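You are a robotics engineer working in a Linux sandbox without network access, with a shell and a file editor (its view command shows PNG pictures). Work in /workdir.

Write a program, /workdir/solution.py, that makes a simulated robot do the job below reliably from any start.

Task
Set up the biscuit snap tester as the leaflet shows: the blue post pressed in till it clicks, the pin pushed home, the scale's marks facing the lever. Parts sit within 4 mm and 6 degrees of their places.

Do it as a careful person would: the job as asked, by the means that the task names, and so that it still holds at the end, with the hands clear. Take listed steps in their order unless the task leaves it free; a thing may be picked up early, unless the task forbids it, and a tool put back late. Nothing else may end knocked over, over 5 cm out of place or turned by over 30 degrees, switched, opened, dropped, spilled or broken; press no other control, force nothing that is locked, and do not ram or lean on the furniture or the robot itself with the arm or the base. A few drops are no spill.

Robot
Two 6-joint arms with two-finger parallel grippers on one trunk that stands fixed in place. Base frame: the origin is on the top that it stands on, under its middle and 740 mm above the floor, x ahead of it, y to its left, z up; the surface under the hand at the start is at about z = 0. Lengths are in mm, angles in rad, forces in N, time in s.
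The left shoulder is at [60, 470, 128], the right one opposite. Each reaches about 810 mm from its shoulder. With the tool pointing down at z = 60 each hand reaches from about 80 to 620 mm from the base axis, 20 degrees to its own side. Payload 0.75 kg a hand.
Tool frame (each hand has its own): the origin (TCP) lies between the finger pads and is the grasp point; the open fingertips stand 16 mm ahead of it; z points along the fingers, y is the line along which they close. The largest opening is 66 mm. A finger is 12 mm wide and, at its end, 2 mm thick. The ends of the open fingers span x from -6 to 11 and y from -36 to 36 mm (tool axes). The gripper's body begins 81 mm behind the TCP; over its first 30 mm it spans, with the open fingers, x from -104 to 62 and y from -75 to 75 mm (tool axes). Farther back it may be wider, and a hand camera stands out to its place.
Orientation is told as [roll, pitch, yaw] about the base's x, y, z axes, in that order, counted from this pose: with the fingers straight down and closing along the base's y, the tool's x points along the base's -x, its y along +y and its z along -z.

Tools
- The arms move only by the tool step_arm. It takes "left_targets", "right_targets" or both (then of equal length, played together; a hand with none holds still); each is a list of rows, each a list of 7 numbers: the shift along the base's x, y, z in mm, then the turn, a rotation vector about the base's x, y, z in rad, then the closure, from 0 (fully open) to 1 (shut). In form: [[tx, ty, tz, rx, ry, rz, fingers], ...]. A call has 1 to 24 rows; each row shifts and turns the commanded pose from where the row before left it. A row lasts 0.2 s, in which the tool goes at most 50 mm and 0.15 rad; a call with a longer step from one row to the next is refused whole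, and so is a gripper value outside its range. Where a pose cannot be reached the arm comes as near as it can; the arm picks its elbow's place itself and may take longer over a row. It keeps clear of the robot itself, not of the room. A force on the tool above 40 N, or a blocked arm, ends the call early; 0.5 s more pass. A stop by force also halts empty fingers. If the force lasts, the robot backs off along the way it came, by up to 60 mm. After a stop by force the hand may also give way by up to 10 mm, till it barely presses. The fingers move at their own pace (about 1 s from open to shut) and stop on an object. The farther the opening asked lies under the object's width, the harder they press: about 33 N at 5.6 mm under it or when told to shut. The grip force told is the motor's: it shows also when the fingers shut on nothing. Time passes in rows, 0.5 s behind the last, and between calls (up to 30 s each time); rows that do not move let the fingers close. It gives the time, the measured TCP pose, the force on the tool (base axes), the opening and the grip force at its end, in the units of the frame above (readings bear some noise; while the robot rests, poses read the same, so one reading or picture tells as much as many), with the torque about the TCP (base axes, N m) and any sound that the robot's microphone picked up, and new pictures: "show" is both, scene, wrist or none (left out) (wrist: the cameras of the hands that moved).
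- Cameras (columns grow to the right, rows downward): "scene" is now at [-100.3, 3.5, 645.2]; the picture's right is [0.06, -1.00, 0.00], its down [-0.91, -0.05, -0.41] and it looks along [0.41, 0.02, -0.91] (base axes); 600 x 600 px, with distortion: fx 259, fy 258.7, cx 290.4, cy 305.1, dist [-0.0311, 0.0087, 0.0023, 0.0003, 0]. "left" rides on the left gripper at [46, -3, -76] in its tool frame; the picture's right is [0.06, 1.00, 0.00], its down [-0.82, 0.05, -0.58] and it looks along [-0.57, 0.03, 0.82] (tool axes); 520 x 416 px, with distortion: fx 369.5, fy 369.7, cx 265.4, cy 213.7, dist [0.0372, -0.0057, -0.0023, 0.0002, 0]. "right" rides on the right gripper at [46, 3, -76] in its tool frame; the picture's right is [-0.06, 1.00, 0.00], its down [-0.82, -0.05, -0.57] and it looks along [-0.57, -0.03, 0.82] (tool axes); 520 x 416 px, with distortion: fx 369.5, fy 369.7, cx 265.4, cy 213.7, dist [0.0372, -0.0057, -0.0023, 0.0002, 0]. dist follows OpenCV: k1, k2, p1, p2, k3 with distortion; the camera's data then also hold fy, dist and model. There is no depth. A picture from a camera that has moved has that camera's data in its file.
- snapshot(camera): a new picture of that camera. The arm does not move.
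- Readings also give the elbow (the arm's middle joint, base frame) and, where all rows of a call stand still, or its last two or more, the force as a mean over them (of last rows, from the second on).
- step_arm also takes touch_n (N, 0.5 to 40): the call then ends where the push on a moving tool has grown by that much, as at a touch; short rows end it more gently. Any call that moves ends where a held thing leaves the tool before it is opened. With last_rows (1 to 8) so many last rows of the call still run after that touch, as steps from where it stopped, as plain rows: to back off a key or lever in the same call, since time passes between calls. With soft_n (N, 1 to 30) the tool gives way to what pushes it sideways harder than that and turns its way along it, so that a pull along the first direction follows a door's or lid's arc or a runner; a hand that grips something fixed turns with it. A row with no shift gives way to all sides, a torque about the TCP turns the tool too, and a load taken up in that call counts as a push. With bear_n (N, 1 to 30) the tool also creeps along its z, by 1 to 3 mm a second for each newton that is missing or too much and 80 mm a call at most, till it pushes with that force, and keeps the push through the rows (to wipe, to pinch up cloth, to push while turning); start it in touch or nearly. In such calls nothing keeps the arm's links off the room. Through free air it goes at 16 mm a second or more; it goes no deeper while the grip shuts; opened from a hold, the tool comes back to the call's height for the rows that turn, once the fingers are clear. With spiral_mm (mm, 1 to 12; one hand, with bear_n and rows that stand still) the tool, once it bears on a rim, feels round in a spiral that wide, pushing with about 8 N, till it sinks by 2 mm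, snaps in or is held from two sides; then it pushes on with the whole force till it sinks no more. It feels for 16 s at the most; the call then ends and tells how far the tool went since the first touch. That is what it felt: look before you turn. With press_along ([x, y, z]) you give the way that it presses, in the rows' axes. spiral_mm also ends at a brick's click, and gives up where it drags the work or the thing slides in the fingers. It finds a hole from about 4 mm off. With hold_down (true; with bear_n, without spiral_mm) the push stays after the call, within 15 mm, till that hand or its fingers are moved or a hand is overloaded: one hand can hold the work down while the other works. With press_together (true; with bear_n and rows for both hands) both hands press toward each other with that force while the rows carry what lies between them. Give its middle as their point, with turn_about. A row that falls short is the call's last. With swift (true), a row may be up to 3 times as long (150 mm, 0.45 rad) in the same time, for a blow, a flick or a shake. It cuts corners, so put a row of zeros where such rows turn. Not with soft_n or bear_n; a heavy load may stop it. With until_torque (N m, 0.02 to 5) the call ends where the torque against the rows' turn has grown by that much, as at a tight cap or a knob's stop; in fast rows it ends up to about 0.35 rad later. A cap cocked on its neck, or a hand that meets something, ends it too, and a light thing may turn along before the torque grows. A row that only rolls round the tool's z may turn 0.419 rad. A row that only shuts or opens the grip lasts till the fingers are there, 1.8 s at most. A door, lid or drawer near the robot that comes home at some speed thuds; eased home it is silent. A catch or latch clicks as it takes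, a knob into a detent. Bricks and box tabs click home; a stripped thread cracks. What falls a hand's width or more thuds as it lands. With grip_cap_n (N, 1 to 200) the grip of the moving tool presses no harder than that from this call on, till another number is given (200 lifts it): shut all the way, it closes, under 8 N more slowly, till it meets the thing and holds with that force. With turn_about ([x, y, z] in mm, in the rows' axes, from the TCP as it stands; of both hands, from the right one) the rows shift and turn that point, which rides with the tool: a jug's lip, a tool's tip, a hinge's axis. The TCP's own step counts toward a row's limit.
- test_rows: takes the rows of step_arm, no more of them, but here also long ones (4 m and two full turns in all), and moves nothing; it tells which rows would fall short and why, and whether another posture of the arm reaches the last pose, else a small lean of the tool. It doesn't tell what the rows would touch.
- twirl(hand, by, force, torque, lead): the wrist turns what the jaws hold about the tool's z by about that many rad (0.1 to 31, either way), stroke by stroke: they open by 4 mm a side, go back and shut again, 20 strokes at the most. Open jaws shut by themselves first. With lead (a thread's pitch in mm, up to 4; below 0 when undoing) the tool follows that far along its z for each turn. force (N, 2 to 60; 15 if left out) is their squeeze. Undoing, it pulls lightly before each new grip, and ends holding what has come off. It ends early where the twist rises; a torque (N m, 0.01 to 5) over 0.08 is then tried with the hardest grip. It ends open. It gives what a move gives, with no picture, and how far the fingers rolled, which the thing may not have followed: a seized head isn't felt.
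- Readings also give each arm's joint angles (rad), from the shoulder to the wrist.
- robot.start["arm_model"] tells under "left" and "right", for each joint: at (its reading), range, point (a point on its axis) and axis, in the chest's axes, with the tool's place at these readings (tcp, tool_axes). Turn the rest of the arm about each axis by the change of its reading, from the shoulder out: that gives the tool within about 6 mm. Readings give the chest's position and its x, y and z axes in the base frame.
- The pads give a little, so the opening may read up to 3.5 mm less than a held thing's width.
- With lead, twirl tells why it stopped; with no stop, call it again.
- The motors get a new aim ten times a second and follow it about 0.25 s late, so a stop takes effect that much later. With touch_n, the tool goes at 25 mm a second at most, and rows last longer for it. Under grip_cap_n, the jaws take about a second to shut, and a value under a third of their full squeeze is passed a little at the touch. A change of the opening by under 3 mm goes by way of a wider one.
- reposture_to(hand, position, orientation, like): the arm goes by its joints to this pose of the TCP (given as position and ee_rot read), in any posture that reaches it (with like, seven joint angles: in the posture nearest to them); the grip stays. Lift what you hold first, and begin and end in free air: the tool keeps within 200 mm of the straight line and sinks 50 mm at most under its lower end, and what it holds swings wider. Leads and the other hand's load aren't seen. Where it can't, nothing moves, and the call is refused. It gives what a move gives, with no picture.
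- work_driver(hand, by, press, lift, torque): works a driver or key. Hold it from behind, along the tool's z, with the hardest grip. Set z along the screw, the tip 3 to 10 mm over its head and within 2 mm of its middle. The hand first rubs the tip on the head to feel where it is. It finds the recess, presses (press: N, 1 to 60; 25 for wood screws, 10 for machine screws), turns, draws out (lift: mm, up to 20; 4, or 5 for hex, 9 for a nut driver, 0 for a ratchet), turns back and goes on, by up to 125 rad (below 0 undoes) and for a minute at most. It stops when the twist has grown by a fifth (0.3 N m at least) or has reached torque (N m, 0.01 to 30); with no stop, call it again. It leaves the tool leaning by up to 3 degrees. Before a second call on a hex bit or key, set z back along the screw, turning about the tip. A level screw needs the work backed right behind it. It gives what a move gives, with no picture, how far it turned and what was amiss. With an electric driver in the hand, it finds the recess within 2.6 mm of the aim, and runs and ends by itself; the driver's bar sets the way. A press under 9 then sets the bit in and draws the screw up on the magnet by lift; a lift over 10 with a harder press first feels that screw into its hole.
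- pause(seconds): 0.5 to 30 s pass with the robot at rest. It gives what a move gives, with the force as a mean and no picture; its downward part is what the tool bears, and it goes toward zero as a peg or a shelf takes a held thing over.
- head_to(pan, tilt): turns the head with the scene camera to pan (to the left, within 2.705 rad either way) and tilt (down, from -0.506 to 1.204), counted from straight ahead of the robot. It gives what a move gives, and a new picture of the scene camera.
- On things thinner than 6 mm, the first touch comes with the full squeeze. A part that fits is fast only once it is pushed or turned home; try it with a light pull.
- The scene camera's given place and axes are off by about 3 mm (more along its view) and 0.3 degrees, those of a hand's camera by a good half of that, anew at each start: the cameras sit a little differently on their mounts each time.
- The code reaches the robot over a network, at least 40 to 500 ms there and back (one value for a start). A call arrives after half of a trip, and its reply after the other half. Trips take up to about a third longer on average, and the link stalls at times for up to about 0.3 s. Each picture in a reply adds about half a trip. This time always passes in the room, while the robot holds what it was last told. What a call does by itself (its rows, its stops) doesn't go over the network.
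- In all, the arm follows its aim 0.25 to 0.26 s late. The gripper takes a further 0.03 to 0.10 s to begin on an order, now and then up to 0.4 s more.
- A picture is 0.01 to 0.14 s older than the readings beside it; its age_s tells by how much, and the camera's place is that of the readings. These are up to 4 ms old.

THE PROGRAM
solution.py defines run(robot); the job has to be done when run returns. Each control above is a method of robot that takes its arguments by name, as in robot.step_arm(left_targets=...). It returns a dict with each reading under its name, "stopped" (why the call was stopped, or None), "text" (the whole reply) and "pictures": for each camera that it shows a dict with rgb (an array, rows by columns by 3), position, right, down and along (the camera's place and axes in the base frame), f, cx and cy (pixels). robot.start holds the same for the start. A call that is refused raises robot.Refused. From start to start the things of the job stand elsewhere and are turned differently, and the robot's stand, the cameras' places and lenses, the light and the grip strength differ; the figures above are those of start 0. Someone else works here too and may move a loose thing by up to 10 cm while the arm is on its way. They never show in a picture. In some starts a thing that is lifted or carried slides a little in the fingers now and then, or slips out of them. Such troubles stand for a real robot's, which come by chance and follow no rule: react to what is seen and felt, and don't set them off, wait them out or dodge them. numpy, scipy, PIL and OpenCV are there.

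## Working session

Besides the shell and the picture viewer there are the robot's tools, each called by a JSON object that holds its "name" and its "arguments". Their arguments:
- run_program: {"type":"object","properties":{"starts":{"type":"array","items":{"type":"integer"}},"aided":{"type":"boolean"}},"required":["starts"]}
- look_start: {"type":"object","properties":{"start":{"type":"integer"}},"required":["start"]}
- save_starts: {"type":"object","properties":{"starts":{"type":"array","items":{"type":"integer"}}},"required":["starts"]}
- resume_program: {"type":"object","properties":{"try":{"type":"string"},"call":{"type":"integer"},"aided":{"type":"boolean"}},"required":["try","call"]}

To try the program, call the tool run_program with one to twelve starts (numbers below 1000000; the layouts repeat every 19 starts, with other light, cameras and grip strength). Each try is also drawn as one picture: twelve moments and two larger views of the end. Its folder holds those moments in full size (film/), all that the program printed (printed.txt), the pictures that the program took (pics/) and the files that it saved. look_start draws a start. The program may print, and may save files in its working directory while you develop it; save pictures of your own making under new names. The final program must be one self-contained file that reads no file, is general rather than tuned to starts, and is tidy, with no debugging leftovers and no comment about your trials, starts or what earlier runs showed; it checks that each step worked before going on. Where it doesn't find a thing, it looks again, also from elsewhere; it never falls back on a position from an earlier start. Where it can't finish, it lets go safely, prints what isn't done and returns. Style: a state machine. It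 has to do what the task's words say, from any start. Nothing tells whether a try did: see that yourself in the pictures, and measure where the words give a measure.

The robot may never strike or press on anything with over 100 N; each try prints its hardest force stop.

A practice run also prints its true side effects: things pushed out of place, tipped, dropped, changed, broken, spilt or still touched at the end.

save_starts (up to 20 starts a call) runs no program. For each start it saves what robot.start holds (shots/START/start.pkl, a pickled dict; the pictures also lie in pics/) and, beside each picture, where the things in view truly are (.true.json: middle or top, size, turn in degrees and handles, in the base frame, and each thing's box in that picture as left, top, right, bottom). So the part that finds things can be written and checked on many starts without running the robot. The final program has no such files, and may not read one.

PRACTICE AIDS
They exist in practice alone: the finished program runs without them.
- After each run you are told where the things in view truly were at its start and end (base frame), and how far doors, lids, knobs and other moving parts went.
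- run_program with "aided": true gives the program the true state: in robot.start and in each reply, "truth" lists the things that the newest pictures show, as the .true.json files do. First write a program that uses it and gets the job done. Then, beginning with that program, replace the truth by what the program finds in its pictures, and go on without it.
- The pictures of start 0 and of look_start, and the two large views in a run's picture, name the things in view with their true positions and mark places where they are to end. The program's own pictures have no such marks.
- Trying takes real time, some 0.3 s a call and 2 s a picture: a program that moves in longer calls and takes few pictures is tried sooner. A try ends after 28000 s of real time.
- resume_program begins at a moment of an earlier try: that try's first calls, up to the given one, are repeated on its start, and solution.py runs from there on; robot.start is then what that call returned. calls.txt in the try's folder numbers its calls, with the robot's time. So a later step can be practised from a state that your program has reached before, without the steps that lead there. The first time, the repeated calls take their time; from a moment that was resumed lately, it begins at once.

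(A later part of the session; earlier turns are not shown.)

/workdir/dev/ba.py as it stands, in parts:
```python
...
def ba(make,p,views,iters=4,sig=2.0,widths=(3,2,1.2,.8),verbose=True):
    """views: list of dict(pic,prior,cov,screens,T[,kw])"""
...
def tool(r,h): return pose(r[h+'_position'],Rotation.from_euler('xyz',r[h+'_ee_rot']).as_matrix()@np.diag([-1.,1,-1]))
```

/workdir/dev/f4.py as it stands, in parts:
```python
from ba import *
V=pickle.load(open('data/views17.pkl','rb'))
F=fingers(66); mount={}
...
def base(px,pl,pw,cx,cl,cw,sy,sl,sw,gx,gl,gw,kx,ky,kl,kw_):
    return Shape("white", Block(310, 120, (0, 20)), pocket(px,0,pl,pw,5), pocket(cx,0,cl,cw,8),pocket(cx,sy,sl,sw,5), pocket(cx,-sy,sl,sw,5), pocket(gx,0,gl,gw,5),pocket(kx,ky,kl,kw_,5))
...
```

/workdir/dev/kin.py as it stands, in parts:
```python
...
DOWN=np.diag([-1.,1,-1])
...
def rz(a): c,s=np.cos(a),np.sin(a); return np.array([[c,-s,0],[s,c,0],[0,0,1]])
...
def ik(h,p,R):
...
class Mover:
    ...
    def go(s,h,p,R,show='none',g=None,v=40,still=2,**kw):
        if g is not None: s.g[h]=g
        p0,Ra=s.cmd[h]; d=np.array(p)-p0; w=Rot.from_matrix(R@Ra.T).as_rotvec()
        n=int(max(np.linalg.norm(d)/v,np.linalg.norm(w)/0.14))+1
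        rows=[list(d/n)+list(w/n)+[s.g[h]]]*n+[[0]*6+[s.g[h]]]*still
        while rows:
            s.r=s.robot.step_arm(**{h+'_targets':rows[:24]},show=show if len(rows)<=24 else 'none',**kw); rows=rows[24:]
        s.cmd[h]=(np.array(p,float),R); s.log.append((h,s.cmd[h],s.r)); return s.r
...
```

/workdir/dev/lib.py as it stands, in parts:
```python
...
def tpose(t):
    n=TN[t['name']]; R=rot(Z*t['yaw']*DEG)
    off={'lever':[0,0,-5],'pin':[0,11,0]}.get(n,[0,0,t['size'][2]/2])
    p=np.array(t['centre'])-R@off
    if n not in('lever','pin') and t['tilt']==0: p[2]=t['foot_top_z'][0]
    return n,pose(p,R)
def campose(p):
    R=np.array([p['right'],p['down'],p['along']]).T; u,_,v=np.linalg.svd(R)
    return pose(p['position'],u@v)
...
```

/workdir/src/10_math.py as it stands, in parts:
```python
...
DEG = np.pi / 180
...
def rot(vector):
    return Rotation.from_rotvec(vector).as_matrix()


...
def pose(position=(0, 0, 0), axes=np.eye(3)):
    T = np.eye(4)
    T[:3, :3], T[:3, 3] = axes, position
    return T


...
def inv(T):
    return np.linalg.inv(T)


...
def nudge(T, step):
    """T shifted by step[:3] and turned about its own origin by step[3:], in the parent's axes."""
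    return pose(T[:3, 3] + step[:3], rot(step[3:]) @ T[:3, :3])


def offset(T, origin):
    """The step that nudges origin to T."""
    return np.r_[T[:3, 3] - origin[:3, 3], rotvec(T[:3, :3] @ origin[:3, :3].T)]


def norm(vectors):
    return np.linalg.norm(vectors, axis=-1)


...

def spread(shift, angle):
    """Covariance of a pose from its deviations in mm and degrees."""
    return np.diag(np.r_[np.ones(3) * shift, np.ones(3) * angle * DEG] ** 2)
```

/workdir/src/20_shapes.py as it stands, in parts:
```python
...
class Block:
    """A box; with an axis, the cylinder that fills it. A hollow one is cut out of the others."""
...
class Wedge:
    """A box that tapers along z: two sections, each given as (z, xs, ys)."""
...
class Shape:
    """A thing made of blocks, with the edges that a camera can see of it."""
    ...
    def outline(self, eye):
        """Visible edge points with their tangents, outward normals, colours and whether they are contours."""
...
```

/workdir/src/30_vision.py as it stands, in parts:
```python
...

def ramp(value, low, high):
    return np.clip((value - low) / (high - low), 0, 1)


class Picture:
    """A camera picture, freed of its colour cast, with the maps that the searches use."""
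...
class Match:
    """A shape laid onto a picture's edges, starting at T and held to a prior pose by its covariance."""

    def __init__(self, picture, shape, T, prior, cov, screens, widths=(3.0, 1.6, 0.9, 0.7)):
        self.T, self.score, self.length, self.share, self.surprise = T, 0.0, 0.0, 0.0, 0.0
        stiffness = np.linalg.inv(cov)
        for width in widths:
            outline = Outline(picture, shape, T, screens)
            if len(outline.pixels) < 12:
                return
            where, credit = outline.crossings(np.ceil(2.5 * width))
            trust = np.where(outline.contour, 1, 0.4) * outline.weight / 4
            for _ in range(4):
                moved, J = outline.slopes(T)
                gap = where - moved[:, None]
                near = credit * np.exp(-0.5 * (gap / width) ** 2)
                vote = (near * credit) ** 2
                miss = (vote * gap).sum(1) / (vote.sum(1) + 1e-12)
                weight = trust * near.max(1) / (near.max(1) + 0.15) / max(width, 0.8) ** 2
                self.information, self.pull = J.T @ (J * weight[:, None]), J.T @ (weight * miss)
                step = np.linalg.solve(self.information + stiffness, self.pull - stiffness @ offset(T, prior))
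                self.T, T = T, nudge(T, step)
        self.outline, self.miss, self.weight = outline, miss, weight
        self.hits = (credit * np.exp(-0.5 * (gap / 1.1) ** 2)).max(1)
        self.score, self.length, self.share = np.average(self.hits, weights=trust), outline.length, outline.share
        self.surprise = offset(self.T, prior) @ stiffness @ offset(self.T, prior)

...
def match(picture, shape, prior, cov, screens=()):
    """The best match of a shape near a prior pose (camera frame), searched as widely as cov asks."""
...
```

View /workdir/pics/m.png

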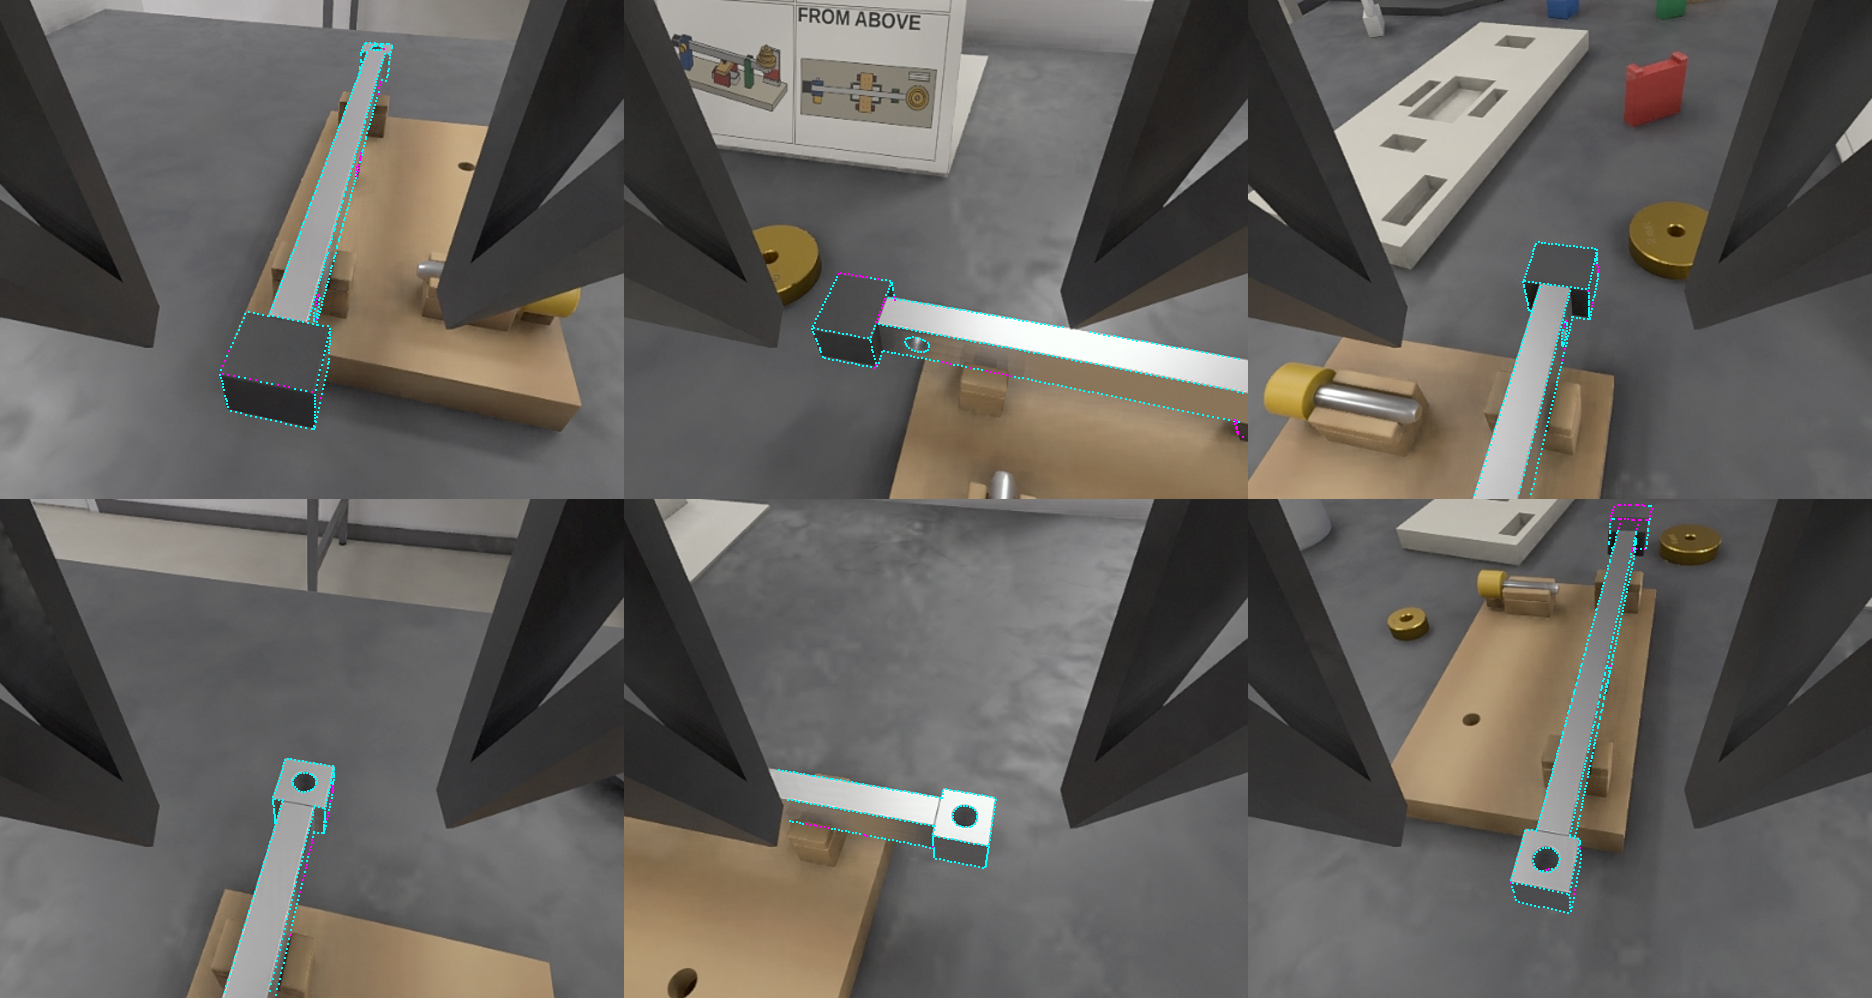

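```bash
cd /workdir; cat > src/21_models.py <<'E'
def pocket(x, y, length, width):
    return Block((x - length / 2, x + length / 2), (y - width / 2, y + width / 2), (5, 20), hollow=True)


def prong(xs, ys, foot, top, chamfer):
    inset = [(a + chamfer + 0.05, b - chamfer - 0.05) for a, b in (xs, ys)]
    return Block(xs, ys, (foot, top - chamfer)), Wedge((top - chamfer, xs, ys), (top, *inset))


def fork(length, width, floor, top):
    xs = (-length / 2, length / 2)
    return (Block(length, width, (0, floor)), *prong(xs, (-width / 2, -6.8), floor, top, 1.9),
            *prong(xs, (6.8, width / 2), floor, top, 1.9))


def disc(width, height):
    return Shape("brass", Block(width, width, (0, height), axis=2), Block(9.7, 9.7, (0, height), axis=2, hollow=True))


def fingers(width):
    near = width / 2
    return Shape("dark", *(Wedge((-60, (-14.5, 26.8), sorted((s * near, s * (near + 22.2)))),
                                 (16.3, (-1.6, 8.4), sorted((s * near, s * (near + 2))))) for s in (1, -1)))


SHAPES = {
    "base": Shape("white", Block(310, 120, (0, 20)), pocket(-115, 0, 27, 33), pocket(0, 0, 71, 39),
                  pocket(0, 31, 45, 13), pocket(0, -31, 45, 13), pocket(68, 0, 17, 29), pocket(118, 44, 45, 17)),
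    "cup": Shape("white", Block(70, 38, (0, 28), fillet=1.2, corner=4),
                 Block(64, 32, (3, 28), hollow=True, fillet=1.2, corner=1.5)),
    "support": Shape("red", Block(44, 12, (0, 40)), *prong((-22, -15.7), (-6, 6), 40, 45, 1.4),
                     *prong((15.7, 22), (-6, 6), 40, 45, 1.4)),
    "guide": Shape("green", *fork(16, 28, 48.7, 85)),
    "pivot": Shape("blue", *fork(26, 32, 62.5, 87), Block(8.9, 32, (67.55, 76.45), axis=1, hollow=True)),
    "scale": Shape("white", Block(44, 16, (0, 21), fillet=0.3), Block(44, 6, (21, 100), fillet=0.8)),
    "biscuit": Shape("wood", Block(29, 82, (0, 11), fillet=1.8, corner=2)),
    "rest": Shape("wood", Block(60, 100, (0, 3))),
    "lever": Shape("metal", Block((-117.7, 119.5), 12, 18), Block((-139.5, -117.7), 26, 18, colour="dark"),
                   Block((119.5, 139.5), 20, 18), Wedge((-21, (8.5, 14.5), (-6, 6)), (-9, (3, 20), (-6, 6)), "dark"),
                   Block((125, 134), 9, 18, axis=2, hollow=True), Block((-108, -99), 12, 9, axis=1, hollow=True)),
    "pin": Shape("brass", Block(18, (-16, 0), 18, axis=1, fillet=1.2),
                 Block(7.8, (0, 38), 7.8, axis=1, fillet=2.7, colour="metal")),
    "holder": Shape("wood", Block(200, 120, (0, 18)), Block((41.5, 50.5), (-34.5, -25.5), (3, 18), axis=2, hollow=True)),
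    "carrier": Shape("dark", Block(52, 52, (12, 16), axis=2), Block(8, 8, (16, 60), axis=2, fillet=2.7, colour="metal"),
                     Block(8, 8, (0, 12), axis=2, colour="metal")),
    "large": disc(50, 12), "medium": disc(37, 11.8), "small": disc(28, 10.6),
}


E
sed -i "s/'lever':\[0,0,-5\]/'lever':[0,0,-6]/" dev/lib.py
cat > dev/f5.py <<'E'
from ba import *
import kin
F=fingers(66)
for s in (16,17,18):
    O=pickle.load(open(f'data/tri{s}.pkl','rb')); mount=None; E=None; rows=[]
    for q,r in O:
        if 'left' not in r['pictures']: continue
        pic=Picture(r['pictures']['left']); C=campose(r['pictures']['left']); Tl=tool(r,'left')
        W=tpose([t for t in r['truth'] if t['name']=='tester base'][0])[1]
        if mount is None: mount=match(pic,F,inv(C)@Tl,spread(2,.2)).T
        T=mount@inv(Tl if E is None else Tl@E)@W; A=np.eye(6); A[:3,3:]=-np.cross(np.eye(3),T[:3,3]-[0,0,60]); cov=A@(spread(6,3) if E is None else spread(3,1))@A.T
        m=match(pic,SHAPES['base'],T,cov,[(F,mount,1)]); Tt=W@inv(m.T)@mount; E=inv(Tl)@Tt
        qr=kin.ik('left',Tl[:3,3],Tl[:3,:3]); qt=kin.ik('left',Tt[:3,3],Tt[:3,:3])
        print(s,'%.2f %4.0f'%(m.score,(q-O[0][0])[0]*1000),np.round((q-qr)*1000),np.round((qt-qr)*1000,1),np.round((q-qt)*1000),offset(Tt,Tl)[:3].round(1))
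    print(np.sqrt(np.diag(np.linalg.inv(m.information)))*[1,1,1,1000,1000,1000])
E
python3 dev/f5.py
```

```text
16 0.95    0 [  5.   3.  13. -19. -17.   9.] [ -5.8   1.6  -0.6 -16.2  24.4 -55.5] [ 11.   1.  14.  -3. -41.  65.] [ 3.   6.9 -0.5]
16 0.95   10 [  9.  -8.   2. -17.  -2.  12.] [ -6.9   1.9  -1.  -16.2  24.5 -56.2] [ 16. -10.   3.  -1. -27.  68.] [ 3.5  7.  -0.5]
16 0.95   20 [  8. -17.  -6. -15.  -4.  18.] [ -6.5   2.1  -1.4 -16.1  25.3 -55. ] [ 14. -19.  -5.   1. -30.  72.] [ 3.3  6.9 -0.5]
16 0.95   30 [ 11. -26.  -9. -19.  -5.  13.] [ -5.7   2.   -0.9 -16.9  25.7 -53.8] [ 16. -28.  -8.  -2. -31.  67.] [ 3.1  6.9 -0.6]
16 0.96   40 [  8. -28. -10. -15.  -6.  16.] [ -7.1   1.9  -0.2 -15.4  25.7 -55.9] [ 15. -30.  -9.   1. -31.  72.] [ 3.4  7.2 -0.7]
16 0.96   50 [  9. -25. -14. -16.  -4.   9.] [ -6.7   1.2   0.5 -15.5  25.2 -55.2] [ 15. -26. -15.  -1. -29.  64.] [ 3.3  7.1 -0.7]
16 0.96   40 [  3. -14.  -5. -19. -15.   6.] [ -6.2   1.3   0.3 -15.9  25.4 -54. ] [  9. -15.  -5.  -3. -41.  60.] [ 3.1  7.1 -0.7]
16 0.96   30 [  4.  -3.  -3. -21.  -5.   8.] [ -5.9   1.    0.9 -16.6  24.2 -55.5] [ 10.  -4.  -4.  -5. -29.  63.] [ 3.1  7.1 -0.8]
16 0.96   20 [  7.   6.   1. -23. -10.  13.] [ -5.4   1.4  -0.7 -17.   26.1 -52.9] [ 12.   5.   2.  -6. -37.  66.] [ 2.9  7.  -0.5]
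16 0.96   10 [  4.   8.   7. -19. -16.  11.] [ -6.7   1.4  -1.2 -14.7  24.9 -55.7] [ 11.   6.   8.  -5. -40.  67.] [ 3.2  6.8 -0.3]
16 0.96    0 [  5.   9.   4. -23. -14.  12.] [ -6.9   1.9  -2.3 -14.4  26.  -56.4] [ 12.   7.   7.  -9. -40.  68.] [ 3.1  6.8 -0.2]
16 0.96  -10 [  6.   9.   6. -23. -18.  12.] [ -6.4   3.3  -3.8 -14.9  26.7 -55.2] [ 12.   5.  10.  -8. -44.  67.] [ 3.1  6.5 -0.4]
16 0.94  -20 [  4.  10.   6. -20. -14.  11.] [ -6.8   3.1  -3.9 -13.7  26.9 -56.6] [ 11.   7.  10.  -6. -41.  68.] [ 3.   6.6 -0.2]
16 0.95  -30 [  7.   9.   8. -24. -19.  14.] [ -7.    3.4  -4.4 -14.2  26.8 -56.2] [ 14.   5.  12. -10. -46.  70.] [ 3.2  6.5 -0.2]
16 0.93  -40 [  6.  11.   6. -27. -19.  20.] [ -6.5   3.9  -4.7 -14.9  25.9 -54.7] [ 12.   7.  10. -12. -45.  75.] [ 3.2  6.3 -0.3]
16 0.93  -30 [ 14.  -0.  -2. -21.  -5.  23.] [ -5.9   3.1  -3.7 -15.5  25.1 -54.8] [ 20.  -4.   2.  -5. -30.  78.] [ 2.9  6.3 -0.2]
16 0.94  -20 [ 12. -11.  -7. -18.  -9.  20.] [ -7.3   4.2  -5.3 -13.6  28.1 -57.2] [ 19. -15.  -2.  -4. -37.  77.] [ 3.2  6.6 -0.2]
16 0.95  -10 [  9. -21.  -9. -13.  -8.  19.] [ -7.7   2.5  -2.6 -14.   26.  -56.8] [ 16. -23.  -6.   1. -34.  75.] [ 3.3  6.9 -0.1]
16 0.95    0 [ 12. -24. -12. -20.  -6.  16.] [ -7.2   1.7  -1.2 -15.2  25.5 -56.5] [ 19. -25. -10.  -5. -31.  73.] [ 3.2  7.1 -0.2]
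16 0.95   10 [  8. -32.  -4. -15. -11.  13.] [ -6.7   1.6  -0.8 -15.5  25.2 -56. ] [ 15. -34.  -4.   0. -37.  69.] [ 3.1  7.  -0.3]
[0.02 0.04 0.07 0.78 1.41 0.87]
17 0.63    0 [  7.  10.  16. -15. -28.  12.] [ 27.9  30.5 -36.3 -54.6  31.8 -56.6] [-21. -20.  53.  39. -60.  69.] [ 2.  -4.1 -1. ]
17 0.98   10 [  7.  -0.   7. -11. -17.  14.] [  6.3   8.7  -7.5 -36.5  13.9 -91.3] [  0.  -9.  14.  25. -31. 106.] [ 3.6  2.5 -1.1]
17 0.98   20 [ 11. -10.  -0. -23. -15.  22.] [  7.    8.1  -6.7 -39.7  12.5 -89.4] [  4. -18.   6.  17. -28. 111.] [ 3.9  2.8 -1.2]
17 0.98   30 [  8. -20.  -6. -13. -12.  18.] [  6.7   7.7  -6.3 -37.6  12.4 -89.1] [  1. -27.   1.  25. -25. 107.] [ 3.6  2.7 -1.2]
17 0.97   40 [ 11. -18.  -7. -15. -11.  15.] [  7.2   7.7  -5.8 -38.1  11.8 -89.8] [  4. -26.  -2.  23. -22. 105.] [ 3.6  2.8 -1.4]
17 0.98   50 [  9. -20.  -5. -15. -12.  12.] [  6.2   7.5  -6.3 -36.4  12.7 -92.1] [  3. -28.   1.  21. -24. 104.] [ 3.6  2.8 -1.3]
17 0.98   40 [  7.  -6.   1. -25. -25.  11.] [  6.6   9.1  -7.4 -36.7  13.6 -90. ] [  0. -15.   9.  12. -38. 101.] [ 3.6  2.6 -1.5]
17 0.98   30 [  7.   5.   7. -23. -21.  12.] [  7.    9.   -7.9 -36.5  14.4 -89.5] [  0.  -4.  15.  14. -36. 102.] [ 3.4  2.5 -1.3]
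17 0.98   20 [  7.  11.   9. -24. -26.   9.] [  7.2   7.9  -6.8 -37.9  13.  -90.4] [  0.   3.  16.  14. -39. 100.] [ 3.5  2.6 -1.2]
17 0.98   10 [  9.  14.   9. -24. -27.  17.] [  6.6   9.7  -9.  -36.5  15.1 -92.3] [  2.   4.  18.  13. -43. 109.] [ 3.6  2.4 -1.1]
17 0.97    0 [  7.  12.   8. -25. -25.  12.] [  6.3   8.4  -8.1 -36.5  14.8 -91.2] [  1.   3.  16.  12. -40. 103.] [ 3.6  2.6 -0.8]
17 0.97  -10 [  6.  13.  10. -25. -27.  15.] [  6.1   9.   -8.1 -36.6  14.5 -91.4] [ -0.   4.  18.  12. -42. 107.] [ 3.6  2.5 -0.9]
17 0.97  -20 [  6.  14.   6. -27. -23.  19.] [  7.5   8.1  -8.5 -37.7  14.4 -89.6] [ -1.   6.  15.  11. -38. 109.] [ 3.4  2.2 -0.5]
17 0.97  -30 [  6.  16.   8. -21. -27.  14.] [  6.4   8.4  -8.  -36.8  13.9 -92.1] [ -0.   7.  16.  16. -41. 106.] [ 3.6  2.3 -0.6]
17 0.97  -40 [  4.  16.   5. -21. -24.  13.] [  6.4   7.6  -7.8 -36.4  13.6 -91.8] [ -3.   8.  13.  16. -37. 104.] [ 3.5  2.2 -0.3]
17 0.96  -30 [  9.   7.  -4. -19. -17.  20.] [  6.2   9.1  -9.  -37.1  14.2 -90.5] [  3.  -2.   5.  18. -32. 111.] [ 3.8  2.2 -0.6]
17 0.97  -20 [ 10.  -3.  -6. -17. -17.  16.] [  6.4   9.   -8.6 -36.8  14.7 -91.2] [  4. -12.   3.  20. -32. 107.] [ 3.6  2.3 -0.7]
17 0.96  -10 [ 11. -13.  -7. -17. -12.  19.] [  5.9   8.9  -8.4 -37.1  15.3 -90.8] [  5. -22.   1.  20. -27. 110.] [ 3.7  2.6 -0.7]
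17 0.96    0 [ 11. -18.  -7. -16. -16.  17.] [  5.2   8.2  -7.1 -35.1  13.5 -92.4] [  6. -26.  -0.  19. -30. 109.] [ 3.6  2.7 -0.9]
17 0.97   10 [ 10. -13. -11. -15. -10.  16.] [  5.9   8.9  -8.2 -36.6  14.8 -92. ] [  4. -21.  -3.  21. -24. 108.] [ 3.7  2.6 -1. ]
[0.02 0.03 0.07 0.55 1.24 0.79]
18 0.98    0 [ 10.   6.   5. -19. -13.   9.] [  40.6   19.5  -22.2 -100.5   -1.1  -39.7] [-31. -14.  27.  81. -12.  49.] [ 2.2 -5.5 -2.5]
18 0.98   10 [ 11.  -5.  -4. -18.  -1.  19.] [  40.7   19.8  -22.5 -101.3   -0.6  -39.7] [-30. -25.  18.  83.  -0.  59.] [ 2.3 -5.3 -2.8]
18 0.98   20 [ 13. -15.  -6. -16.  -3.  24.] [  41.2   19.7  -21.9 -101.6   -1.7  -38.8] [-28. -35.  16.  85.  -1.  63.] [ 2.2 -5.2 -3.2]
18 0.98   30 [ 12. -25. -11. -17.  -1.  15.] [  40.2   19.9  -21.4 -100.3   -4.2  -40.8] [-28. -45.  10.  83.   3.  56.] [ 2.5 -5.2 -3.8]
18 0.98   40 [ 12. -27. -11. -20.  -3.  19.] [  41.1   20.5  -22.1 -100.6   -4.3  -38.3] [-29. -48.  11.  81.   1.  57.] [ 2.2 -5.3 -4.2]
18 0.97   50 [ 11. -29. -13. -15.  -3.  14.] [  41.4   20.4  -21.4 -101.7   -4.3  -38.6] [-31. -50.   9.  87.   1.  53.] [ 2.2 -5.  -4.5]
18 0.97   40 [  6. -19.   5. -20. -20.   9.] [ 39.9  19.8 -21.6 -99.1  -3.2 -40.9] [-34. -39.  27.  79. -17.  50.] [ 2.3 -4.9 -3.9]
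18 0.98   30 [  5.  -8.   8. -22. -12.   9.] [ 39.9  20.5 -22.8 -99.4  -1.7 -41.3] [-35. -28.  31.  77. -10.  50.] [ 2.3 -5.1 -3.6]
18 0.98   20 [  5.   2.  10. -21. -18.  10.] [  41.6   19.5  -21.4 -102.2   -3.   -37.3] [-36. -18.  32.  82. -15.  47.] [ 2.1 -5.4 -3.2]
18 0.98   10 [  5.   4.   3. -21. -15.   8.] [  40.8   19.4  -22.2 -101.2   -2.2  -39.5] [-36. -15.  25.  80. -12.  48.] [ 2.3 -5.5 -2.7]
18 0.98    0 [  8.   9.   4. -28. -15.  12.] [  40.8   19.4  -20.9 -101.9   -2.1  -39.5] [-33. -10.  25.  74. -13.  51.] [ 2.3 -5.2 -2.9]
18 0.97  -10 [  8.   9.   9. -28. -17.  12.] [  40.2   18.6  -20.2 -101.3   -2.5  -39. ] [-32. -10.  29.  74. -15.  51.] [ 2.4 -5.2 -2.5]
18 0.97  -20 [  7.  11.   3. -21. -14.  14.] [ 40.   18.2 -20.  -99.5  -1.3 -40.2] [-33.  -7.  23.  78. -13.  55.] [ 2.2 -5.3 -2.1]
18 0.97  -30 [  7.   8.   4. -23. -14.  13.] [  40.5   17.9  -19.8 -100.5   -0.5  -40.5] [-33. -10.  24.  78. -13.  53.] [ 2.  -5.4 -1.8]
18 0.97  -40 [  7.   8.   4. -26. -17.  17.] [  40.5   16.6  -17.6 -100.9   -2.1  -38.9] [-34.  -9.  22.  75. -15.  55.] [ 2.  -5.3 -1.6]
18 0.97  -30 [ 10.  -1.  -7. -19.  -2.  20.] [  40.7   18.6  -20.8 -100.9    0.3  -39.8] [-31. -19.  14.  82.  -2.  60.] [ 2.1 -5.5 -1.8]
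18 0.97  -20 [ 10. -11.  -8. -20.  -3.  15.] [  40.9   18.   -19.7 -101.5   -1.7  -39.4] [-31. -29.  11.  82.  -1.  54.] [ 2.2 -5.4 -2.1]
18 0.96  -10 [  9. -21.  -7. -14.  -8.  12.] [  40.1   18.7  -20.  -100.7   -1.8  -40.2] [-31. -39.  13.  86.  -6.  52.] [ 2.4 -5.1 -2.6]
18 0.96    0 [  9. -29. -12. -15.  -4.  14.] [  40.3   19.6  -22.5 -101.9   -0.4  -41. ] [-32. -49.  10.  87.  -3.  55.] [ 2.7 -5.2 -2.6]
18 0.97   10 [ 12. -29. -13. -19.  -5.  20.] [  40.8   18.9  -20.1 -101.3   -3.7  -38.5] [-28. -48.   7.  82.  -1.  58.] [ 2.4 -5.1 -3.2]
[0.02 0.03 0.06 0.6  1.26 0.8 ]
```

```bash
cd /workdir
cat > dev/t4.py <<'E'
def run(robot):
    import pickle
    m=Mover(robot); out=[]
    m.go('right',[300,-480,250],DOWN)
    h='left'
    r=m.go(h,[260,60,130],rz(-1.5)@DOWN); out.append(('go',r))
    def do(tag,n,rows,**kw):
        for i in range(n): out.append((tag,robot.step_arm(left_targets=rows,**kw)))
    z=[0]*7
    do('zero',5,[z])
    do('tiny',12,[[.01,0,0,0,0,0,0]])
    do('x.3',16,[[.3,0,0,0,0,0,0]])
    do('x-.3+still',16,[[-.3,0,0,0,0,0,0],z,z])
    do('x-.3 touch',10,[[-.3,0,0,0,0,0,0]],touch_n=20)
    do('x-.3 soft',10,[[-.3,0,0,0,0,0,0]],soft_n=30)
    do('z-1',30,[[0,0,-1,0,0,0,0]])
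    do('z-2 slow',8,[[0,0,-.4,0,0,0,0]]*5)
    do('zero',3,[z])
    pickle.dump(out,open('tiny.pkl','wb'))
E
cat dev/kin.py dev/t4.py > solution.py
```

```text
(no output)
```

{"name": "run_program", "arguments": {"starts": [16]}}

```text
start 16: the program ran to its end; ended at 144 s after 112 calls; force stops 0; side effects: none; picture: runs/007_start16/film.png
truly, at the start (base frame, mm): tester base middle [264.0, 38.0, 10.0], turned -93.0 degrees; guide post middle [224.0, 252.0, 43.0], turned -63.0 degrees; biscuit support middle [417.0, 107.0, 23.0], turned 60.0 degrees; biscuit support middle [226.0, 355.0, 23.0], turned -150.0 degrees; crumb cup middle [42.0, 286.0, 14.0], turned 110.0 degrees; scale plate middle [362.0, 219.0, 50.0], turned 106.0 degrees; finger biscuit middle [436.0, 330.0, 19.0], turned -72.0 degrees; lever arm middle [423.0, -346.0, 37.0], turned -107.0 degrees; pivot pin middle [380.0, -261.0, 34.0], turned -107.0 degrees; weight carrier middle [326.0, -443.0, 28.0], turned 9.0 degrees; large weight middle [415.0, -95.0, 6.0], turned 171.0 degrees; medium weight middle [79.0, -202.0, 6.0], turned 4.0 degrees; small weight middle [233.0, -155.0, 5.0], turned 98.0 degrees; pivot post middle [414.0, 4.0, 44.0], turned 50.0 degrees; biscuit rest middle [436.0, 330.0, 7.0], turned -72.0 degrees; leaflet middle [596.0, 34.0, 133.0], turned -87.0 degrees
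truly, at the end (base frame, mm): tester base middle [264.0, 38.0, 10.0], turned -93.0 degrees; guide post middle [224.0, 252.0, 43.0], turned -63.0 degrees; biscuit support middle [417.0, 107.0, 23.0], turned 60.0 degrees; biscuit support middle [226.0, 355.0, 23.0], turned -150.0 degrees; crumb cup middle [42.0, 286.0, 14.0], turned 110.0 degrees; scale plate middle [362.0, 219.0, 50.0], turned 106.0 degrees; finger biscuit middle [436.0, 330.0, 19.0], turned -72.0 degrees; lever arm middle [423.0, -346.0, 37.0], turned -107.0 degrees; pivot pin middle [380.0, -261.0, 34.0], turned -107.0 degrees; weight carrier middle [326.0, -443.0, 28.0], turned 9.0 degrees; large weight middle [415.0, -95.0, 6.0], turned 171.0 degrees; medium weight middle [79.0, -202.0, 6.0], turned 4.0 degrees; small weight middle [233.0, -155.0, 5.0], turned 98.0 degrees; pivot post middle [414.0, 4.0, 44.0], turned 50.0 degrees; lever holder middle [391.0, -332.0, 20.0], turned -107.0 degrees; biscuit rest middle [436.0, 330.0, 7.0], turned -72.0 degrees
```

```bash
cd /workdir; cat > dev/p4.py <<'E'
import pickle,glob,numpy as np,itertools
O=pickle.load(open(sorted(glob.glob('runs/*/tiny.pkl'))[-1],'rb'))
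for tag,g in itertools.groupby(O,lambda o:o[0]):
    g=[o[1] for o in g]; print('##',tag)
    for k in range(3): print('  ','xyz'[k],' '.join('%.1f'%r['left_position'][k] for r in g))
    print('   yaw',' '.join('%.0f'%(1000*(r['left_ee_rot'][2]+1.5)) for r in g))
E
python3 dev/p4.py
```

```text
## go
   x 257.8
   y 64.7
   z 130.7
   yaw 6
## zero
   x 257.9 257.8 257.9 257.9 257.9
   y 64.4 64.1 63.8 63.6 63.6
   z 130.9 130.5 130.6 130.7 131.1
   yaw 4 4 4 4 4
## tiny
   x 258.0 258.0 258.0 258.2 258.2 258.2 258.2 258.2 258.2 258.0 258.0 258.0
   y 63.4 63.2 63.1 62.6 62.5 62.4 62.3 62.2 62.1 62.2 62.2 62.1
   z 131.1 131.1 131.1 131.1 131.1 131.0 131.0 130.9 130.9 130.6 130.6 130.5
   yaw 4 4 4 4 3 3 3 3 3 3 3 3
## x.3
   x 258.0 258.1 258.2 258.4 259.6 259.8 259.9 260.0 259.9 260.1 260.4 260.7 261.8 262.0 262.1 262.2
   y 62.1 62.0 61.9 61.8 62.2 62.1 61.9 61.8 61.7 61.7 61.7 61.7 61.8 61.7 61.7 61.5
   z 130.5 130.5 130.5 130.6 131.0 131.1 131.3 131.4 131.7 131.8 131.8 131.6 132.0 132.1 132.1 132.2
   yaw 3 1 1 1 -1 -1 -1 1 1 -1 -1 1 1 1 1 1
## x-.3+still
   x 262.6 262.8 262.9 262.9 262.9 262.9 262.9 262.6 262.3 261.4 261.3 261.1 261.2 261.0 260.8 260.0
   y 61.9 61.8 61.8 61.8 61.8 61.8 61.7 61.5 61.2 61.3 61.4 61.5 61.7 61.9 62.0 61.9
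   z 132.0 132.1 132.1 132.0 131.9 131.8 131.8 131.7 131.5 131.0 130.7 130.5 130.1 129.8 129.6 129.6
   yaw 1 1 1 1 1 1 1 1 1 1 1 -1 -1 -1 -1 0
## x-.3 touch
   x 259.9 259.5 259.4 259.3 259.2 258.7 258.2 257.7 257.2 257.5
   y 61.8 61.7 61.8 61.8 61.8 61.5 61.3 61.3 61.1 61.0
   z 129.6 129.4 129.2 129.1 129.0 128.8 128.7 128.7 128.6 128.4
   yaw -1 0 -1 -1 -1 -1 0 -1 0 -1
## x-.3 soft
   x 257.4 256.7 256.6 256.4 256.3 255.6 255.5 255.0 254.9 254.7
   y 61.0 60.9 61.0 61.1 61.1 60.9 60.9 60.8 60.8 61.1
   z 128.3 128.3 128.2 127.8 127.9 127.5 127.4 127.3 127.2 126.9
   yaw -1 0 0 1 1 1 1 1 1 1
## z-1
   x 254.4 254.5 254.2 254.3 254.1 254.0 254.2 254.3 254.1 253.8 253.7 253.7 253.6 253.8 253.5 253.4 253.6 253.6 253.6 253.5 253.7 253.5 253.6 253.6 253.8 253.8 253.8 253.8 253.5 253.5
   y 61.2 60.8 61.2 60.8 61.0 61.0 60.5 60.4 60.8 61.0 60.8 60.7 61.0 60.7 60.9 61.1 60.9 60.7 60.5 60.7 60.4 60.6 60.3 60.3 60.1 59.9 59.8 59.6 60.4 60.3
   z 126.8 126.6 125.2 124.8 123.7 123.6 123.4 122.4 121.5 120.0 119.4 119.0 118.7 117.7 116.5 116.2 115.3 114.8 113.8 113.4 113.0 111.9 111.6 111.2 110.4 109.8 109.3 107.5 105.9 105.5
   yaw 1 1 1 1 1 1 1 1 1 1 1 0 0 1 1 1 1 1 1 1 1 1 1 1 1 1 1 1 1 1
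## z-2 slow
   x 253.3 253.3 253.2 253.5 253.4 253.2 253.1 253.3
   y 60.7 60.5 60.4 60.1 60.4 60.5 60.7 60.8
   z 103.2 102.2 99.5 97.3 95.2 93.9 91.3 89.6
   yaw 1 1 1 1 1 1 1 1
## zero
   x 253.3 253.3 253.3
   y 60.7 60.7 60.7
   z 87.9 87.7 87.5
   yaw 0 0 0
```

```bash
cd /workdir
cat > src/15_kinematics.py <<'E'
# ---------------------------------------------------------------- arm geometry

class Chain:
    """An arm's six joints: waist, shoulder, elbow, forearm roll, wrist pitch, wrist roll."""

    CRANK, UPPER, FORE, HAND = 59.5, 300.0, 300.0, 200.0
    LOW = np.array([-2.2, -1.6, 0.1, -2.2, 0.25, -2.95])
    HIGH = np.array([2.2, 1.17, 2.9, 2.2, 2.12, 2.95])

    def __init__(self, shoulder):
        self.shoulder = np.array(shoulder, float)

    def links(self, q):
        """The frame behind each joint, then the tool's."""
        T, frames = pose(self.shoulder), []
        for shift, axis, angle in zip((0 * Z, 0 * Z, (self.CRANK, 0, self.UPPER), self.FORE * Z, 0 * Z, 0 * Z),
                                      (Z, Y, Y, Z, Y, Z), q):
            T = T @ pose(shift, rot(axis * angle))
            frames.append(T)
        return frames + [T @ pose(self.HAND * Z)]

    def tool(self, q):
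        return self.links(q)[-1]

    def jacobian(self, q, point):
        axes = [(T[:3, k], T[:3, 3]) for T, k in zip(self.links(q), (2, 1, 1, 2, 1, 2))]
        return np.array([np.r_[np.cross(axis, point - origin), axis] for axis, origin in axes]).T

    def wrist(self, T):
        return T[..., :3, 3] - self.HAND * T[..., :3, 2] - self.shoulder

    def joints(self, T):
        """Joint angles for one tool pose or an array of them."""
        x, y, z = np.moveaxis(self.wrist(T), -1, 0)
        upper, crank = np.hypot(self.CRANK, self.UPPER), np.arctan2(self.CRANK, self.UPPER)
        bend = np.arccos(np.clip((x * x + y * y + z * z - upper ** 2 - self.FORE ** 2) / (2 * upper * self.FORE), -1, 1))
        rise = np.arctan2(np.hypot(x, y), z) - np.arctan2(self.FORE * np.sin(bend), upper + self.FORE * np.cos(bend))
        waist, slope = np.arctan2(y, x), rise + bend
        across = np.stack([-np.sin(waist), np.cos(waist), 0 * waist], -1)
        along = np.stack([np.cos(waist) * np.sin(slope), np.sin(waist) * np.sin(slope), np.cos(slope)], -1)
        M = np.stack([np.cross(across, along), across, along], -2) @ T[..., :3, :3]
        return np.stack([waist, rise - crank, bend + crank, np.arctan2(M[..., 1, 2], M[..., 0, 2]),
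                         np.arccos(np.clip(M[..., 2, 2], -1, 1)), np.arctan2(M[..., 2, 1], -M[..., 2, 0])], -1)

    def strain(self, T):
        """A cost that grows near the ends of the arm's reach and is infinite beyond them."""
        q, reach = self.joints(T), norm(self.wrist(T))
        room = np.minimum(q - self.LOW, self.HIGH - q).min(-1)
        cost = 2 * ramp(reach, 540, 595) ** 2 + ramp(reach, 260, 180) + ramp(room, 0.2, 0)
        return np.where((room > 0) & (reach < 595), cost, np.inf)


E
python3 - <<'E'
s=open('src/30_vision.py').read()
r='''def ramp(value, low, high):
    return np.clip((value - low) / (high - low), 0, 1)


'''
s=s.replace(r,'')
s=s.replace('''                self.information, self.pull = J.T @ (J * weight[:, None]), J.T @ (weight * miss)
''','''                swell = weight * outline.contour
                shared = J.T @ swell / (swell.sum() + 1 / self.SWELL ** 2)
                self.information = J.T @ (J * weight[:, None]) - np.outer(shared, J.T @ swell)
                self.pull = J.T @ (weight * miss) - shared * (swell @ miss)
''').replace('''by its covariance."""
''','''by its covariance."""

    SWELL = 0.3  # pixels by which blur may widen or narrow a whole contour
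''')
open('src/30_vision.py','w').write(s)
s=open('src/10_math.py').read()
s=s.replace('def spread(',r+'def spread(').replace("    return Rotation.from_rotvec(vector).as_matrix()","    return cv2.Rodrigues(np.array(vector, float))[0]")
open('src/10_math.py','w').write(s)
E
cat > dev/f6.py <<'E'
from ba import *
V=pickle.load(open('data/views17.pkl','rb')); F=fingers(66)
if not os.path.exists('data/m17.pkl'):
  mount={}; out=[]
  for i,(n,az,el,h,t,r) in enumerate(V):
    pic=Picture(r['pictures'][h]); C=campose(r['pictures'][h]); Tl=tool(r,h)
    if h not in mount: mount[h]=match(pic,F,inv(C)@Tl,spread(2,.2)).T
    e={'left':[0.9,-.4,-5.8],'right':[-1,.3,-3.8]}[h]
    C=nudge(Tl,np.r_[0,0,0,np.array(e)*DEG])@inv(mount[h]); n,W=tpose(t)
    T=inv(C)@W; A=np.eye(6); A[:3,3:]=-np.cross(np.eye(3),T[:3,3]-[0,0,60]); cov=A@spread(4,1.2)@A.T+spread(1,.5)
    m=match(pic,SHAPES[n],T,cov,[(F,mount[h],1)])
    if m.score>.7: out.append((i,n,h,W,Tl,mount[h],m.T,m.information,m.pull))
  pickle.dump(out,open('data/m17.pkl','wb'))
out=pickle.load(open('data/m17.pkl','rb'))
from scipy.optimize import least_squares
from scipy.linalg import sqrtm
for h in('left','right'):
  ch=Chain([60,470 if h=='left' else -470,128]); O=[o for o in out if o[2]==h]; names=sorted({o[1] for o in O})
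  for tag,sj,sb,st in(('joints',1,[1e-3]*6,[1e-3]*6),('j+shift',1,[20]*3+[1e-3]*3,[1e-3]*6),('j+base',1,[20]*3+[1]*3,[1e-3]*6),('j+tool',1,[1e-3]*6,[20]*3+[1]*3),('all',1,[20]*3+[1]*3,[20]*3+[1]*3)):
    sg=np.r_[np.array([30,30,30,80,80,80])*1e-3*sj,np.array(sb)*[1,1,1,DEG,DEG,DEG],np.array(st)*[1,1,1,DEG,DEG,DEG],np.tile([.3,.3,.005],len(names))]
    Ls=[np.real(sqrtm(np.linalg.solve(np.eye(6)+o[7]@spread(.2,.1),o[7])+1e-9*np.eye(6))) for o in O]
    def res(z,full=False):
        x=z*sg; R=[]
        for o,L in zip(O,Ls):
            i,n,_,W,Tl,M,T,I,pl=o; k=18+3*names.index(n); W=nudge(W,np.r_[x[k:k+2],0,0,0,x[k+2]])
            B=pose(ch.shoulder)@nudge(np.eye(4),x[6:12])@pose(-ch.shoulder)
            Tt=B@ch.tool(ch.joints(Tl)+x[:6])@nudge(np.eye(4),x[12:18]); d=offset(M@inv(Tt)@W,T); R.append(d if full else L@d)
        return np.array(R) if full else np.r_[np.concatenate(R),z]
    s=least_squares(res,np.zeros(len(sg)),loss='soft_l1'); x=s.x*sg; D=res(s.x,True)
    print(h,tag,'cost %.0f'%s.cost,len(O),(x[:6]*1e3).round(),x[6:9],x[9:12]/DEG,x[12:15],x[15:18]/DEG,'rms',np.median(np.abs(D),0)*1.5/[1,1,1,DEG,DEG,DEG])
E
python3 dev/f6.py
```

```text
left joints cost 159 30 [-13.   3.  -1.  33.  12.  86.] [ 0. -0. -0.] [ 0. -0. -0.] [-0.  0.  0.] [-0. -0.  0.] rms [0.22 0.33 0.73 0.28 0.18 0.23]
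left j+shift cost 99 30 [-11.   0.   2.  33.  13.  85.] [ 3.12 -1.22 -0.21] [ 0. -0. -0.] [-0.  0. -0.] [-0.  0.  0.] rms [0.25 0.24 0.74 0.3  0.22 0.19]
left j+base cost 84 30 [-8.  1.  2. 32. 11. 86.] [ 2.87 -1.29  0.11] [ 0.08 -0.11 -0.15] [-0.  0. -0.] [-0.  0.  0.] rms [0.16 0.25 0.52 0.27 0.15 0.17]
left j+tool cost 149 30 [-13.   3.  -1.  34.  11.  83.] [ 0. -0. -0.] [ 0. -0. -0.] [-0.34  0.02  0.15] [-0.09  0.08  0.16] rms [0.16 0.29 0.75 0.25 0.18 0.17]
left all cost 66 30 [-8.  3.  2. 32. 11. 83.] [ 2.92 -1.16 -1.87] [ 0.04 -0.16 -0.15] [-0.21 -0.05 -2.33] [-0.06  0.05  0.16] rms [0.17 0.11 0.32 0.25 0.11 0.11]
right joints cost 143 19 [-16.  -0.  -1.   7.  21.  58.] [0. 0. 0.] [-0. -0. -0.] [ 0. -0. -0.] [ 0. -0.  0.] rms [0.44 0.76 2.26 0.74 0.43 0.29]
right j+shift cost 86 19 [-3. -3. 15.  6.  7. 63.] [ 5.51 -0.46  3.68] [-0. -0. -0.] [ 0. -0. -0.] [ 0. -0.  0.] rms [0.36 0.69 2.03 0.74 0.44 0.26]
right j+base cost 74 19 [-3.  3. 15.  6.  6. 64.] [ 4.54 -0.31  2.93] [ 0.11 -0.56 -0.05] [ 0. -0. -0.] [ 0. -0.  0.] rms [0.32 0.58 1.72 0.65 0.55 0.19]
right j+tool cost 103 19 [-15.   2.   3.   5.  16.  58.] [0. 0. 0.] [-0. -0. -0.] [ 0.24  0.14 -2.32] [ 0.25 -0.27  0.13] rms [0.35 0.41 1.61 0.85 0.43 0.22]
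right all cost 51 19 [-3.  3. 13.  6.  9. 61.] [ 4.84 -0.13  0.96] [ 0.14 -0.5  -0.05] [ 0.33  0.14 -2.1 ] [ 0.17 -0.13  0.13] rms [0.13 0.51 1.9  0.5  0.37 0.16]
```

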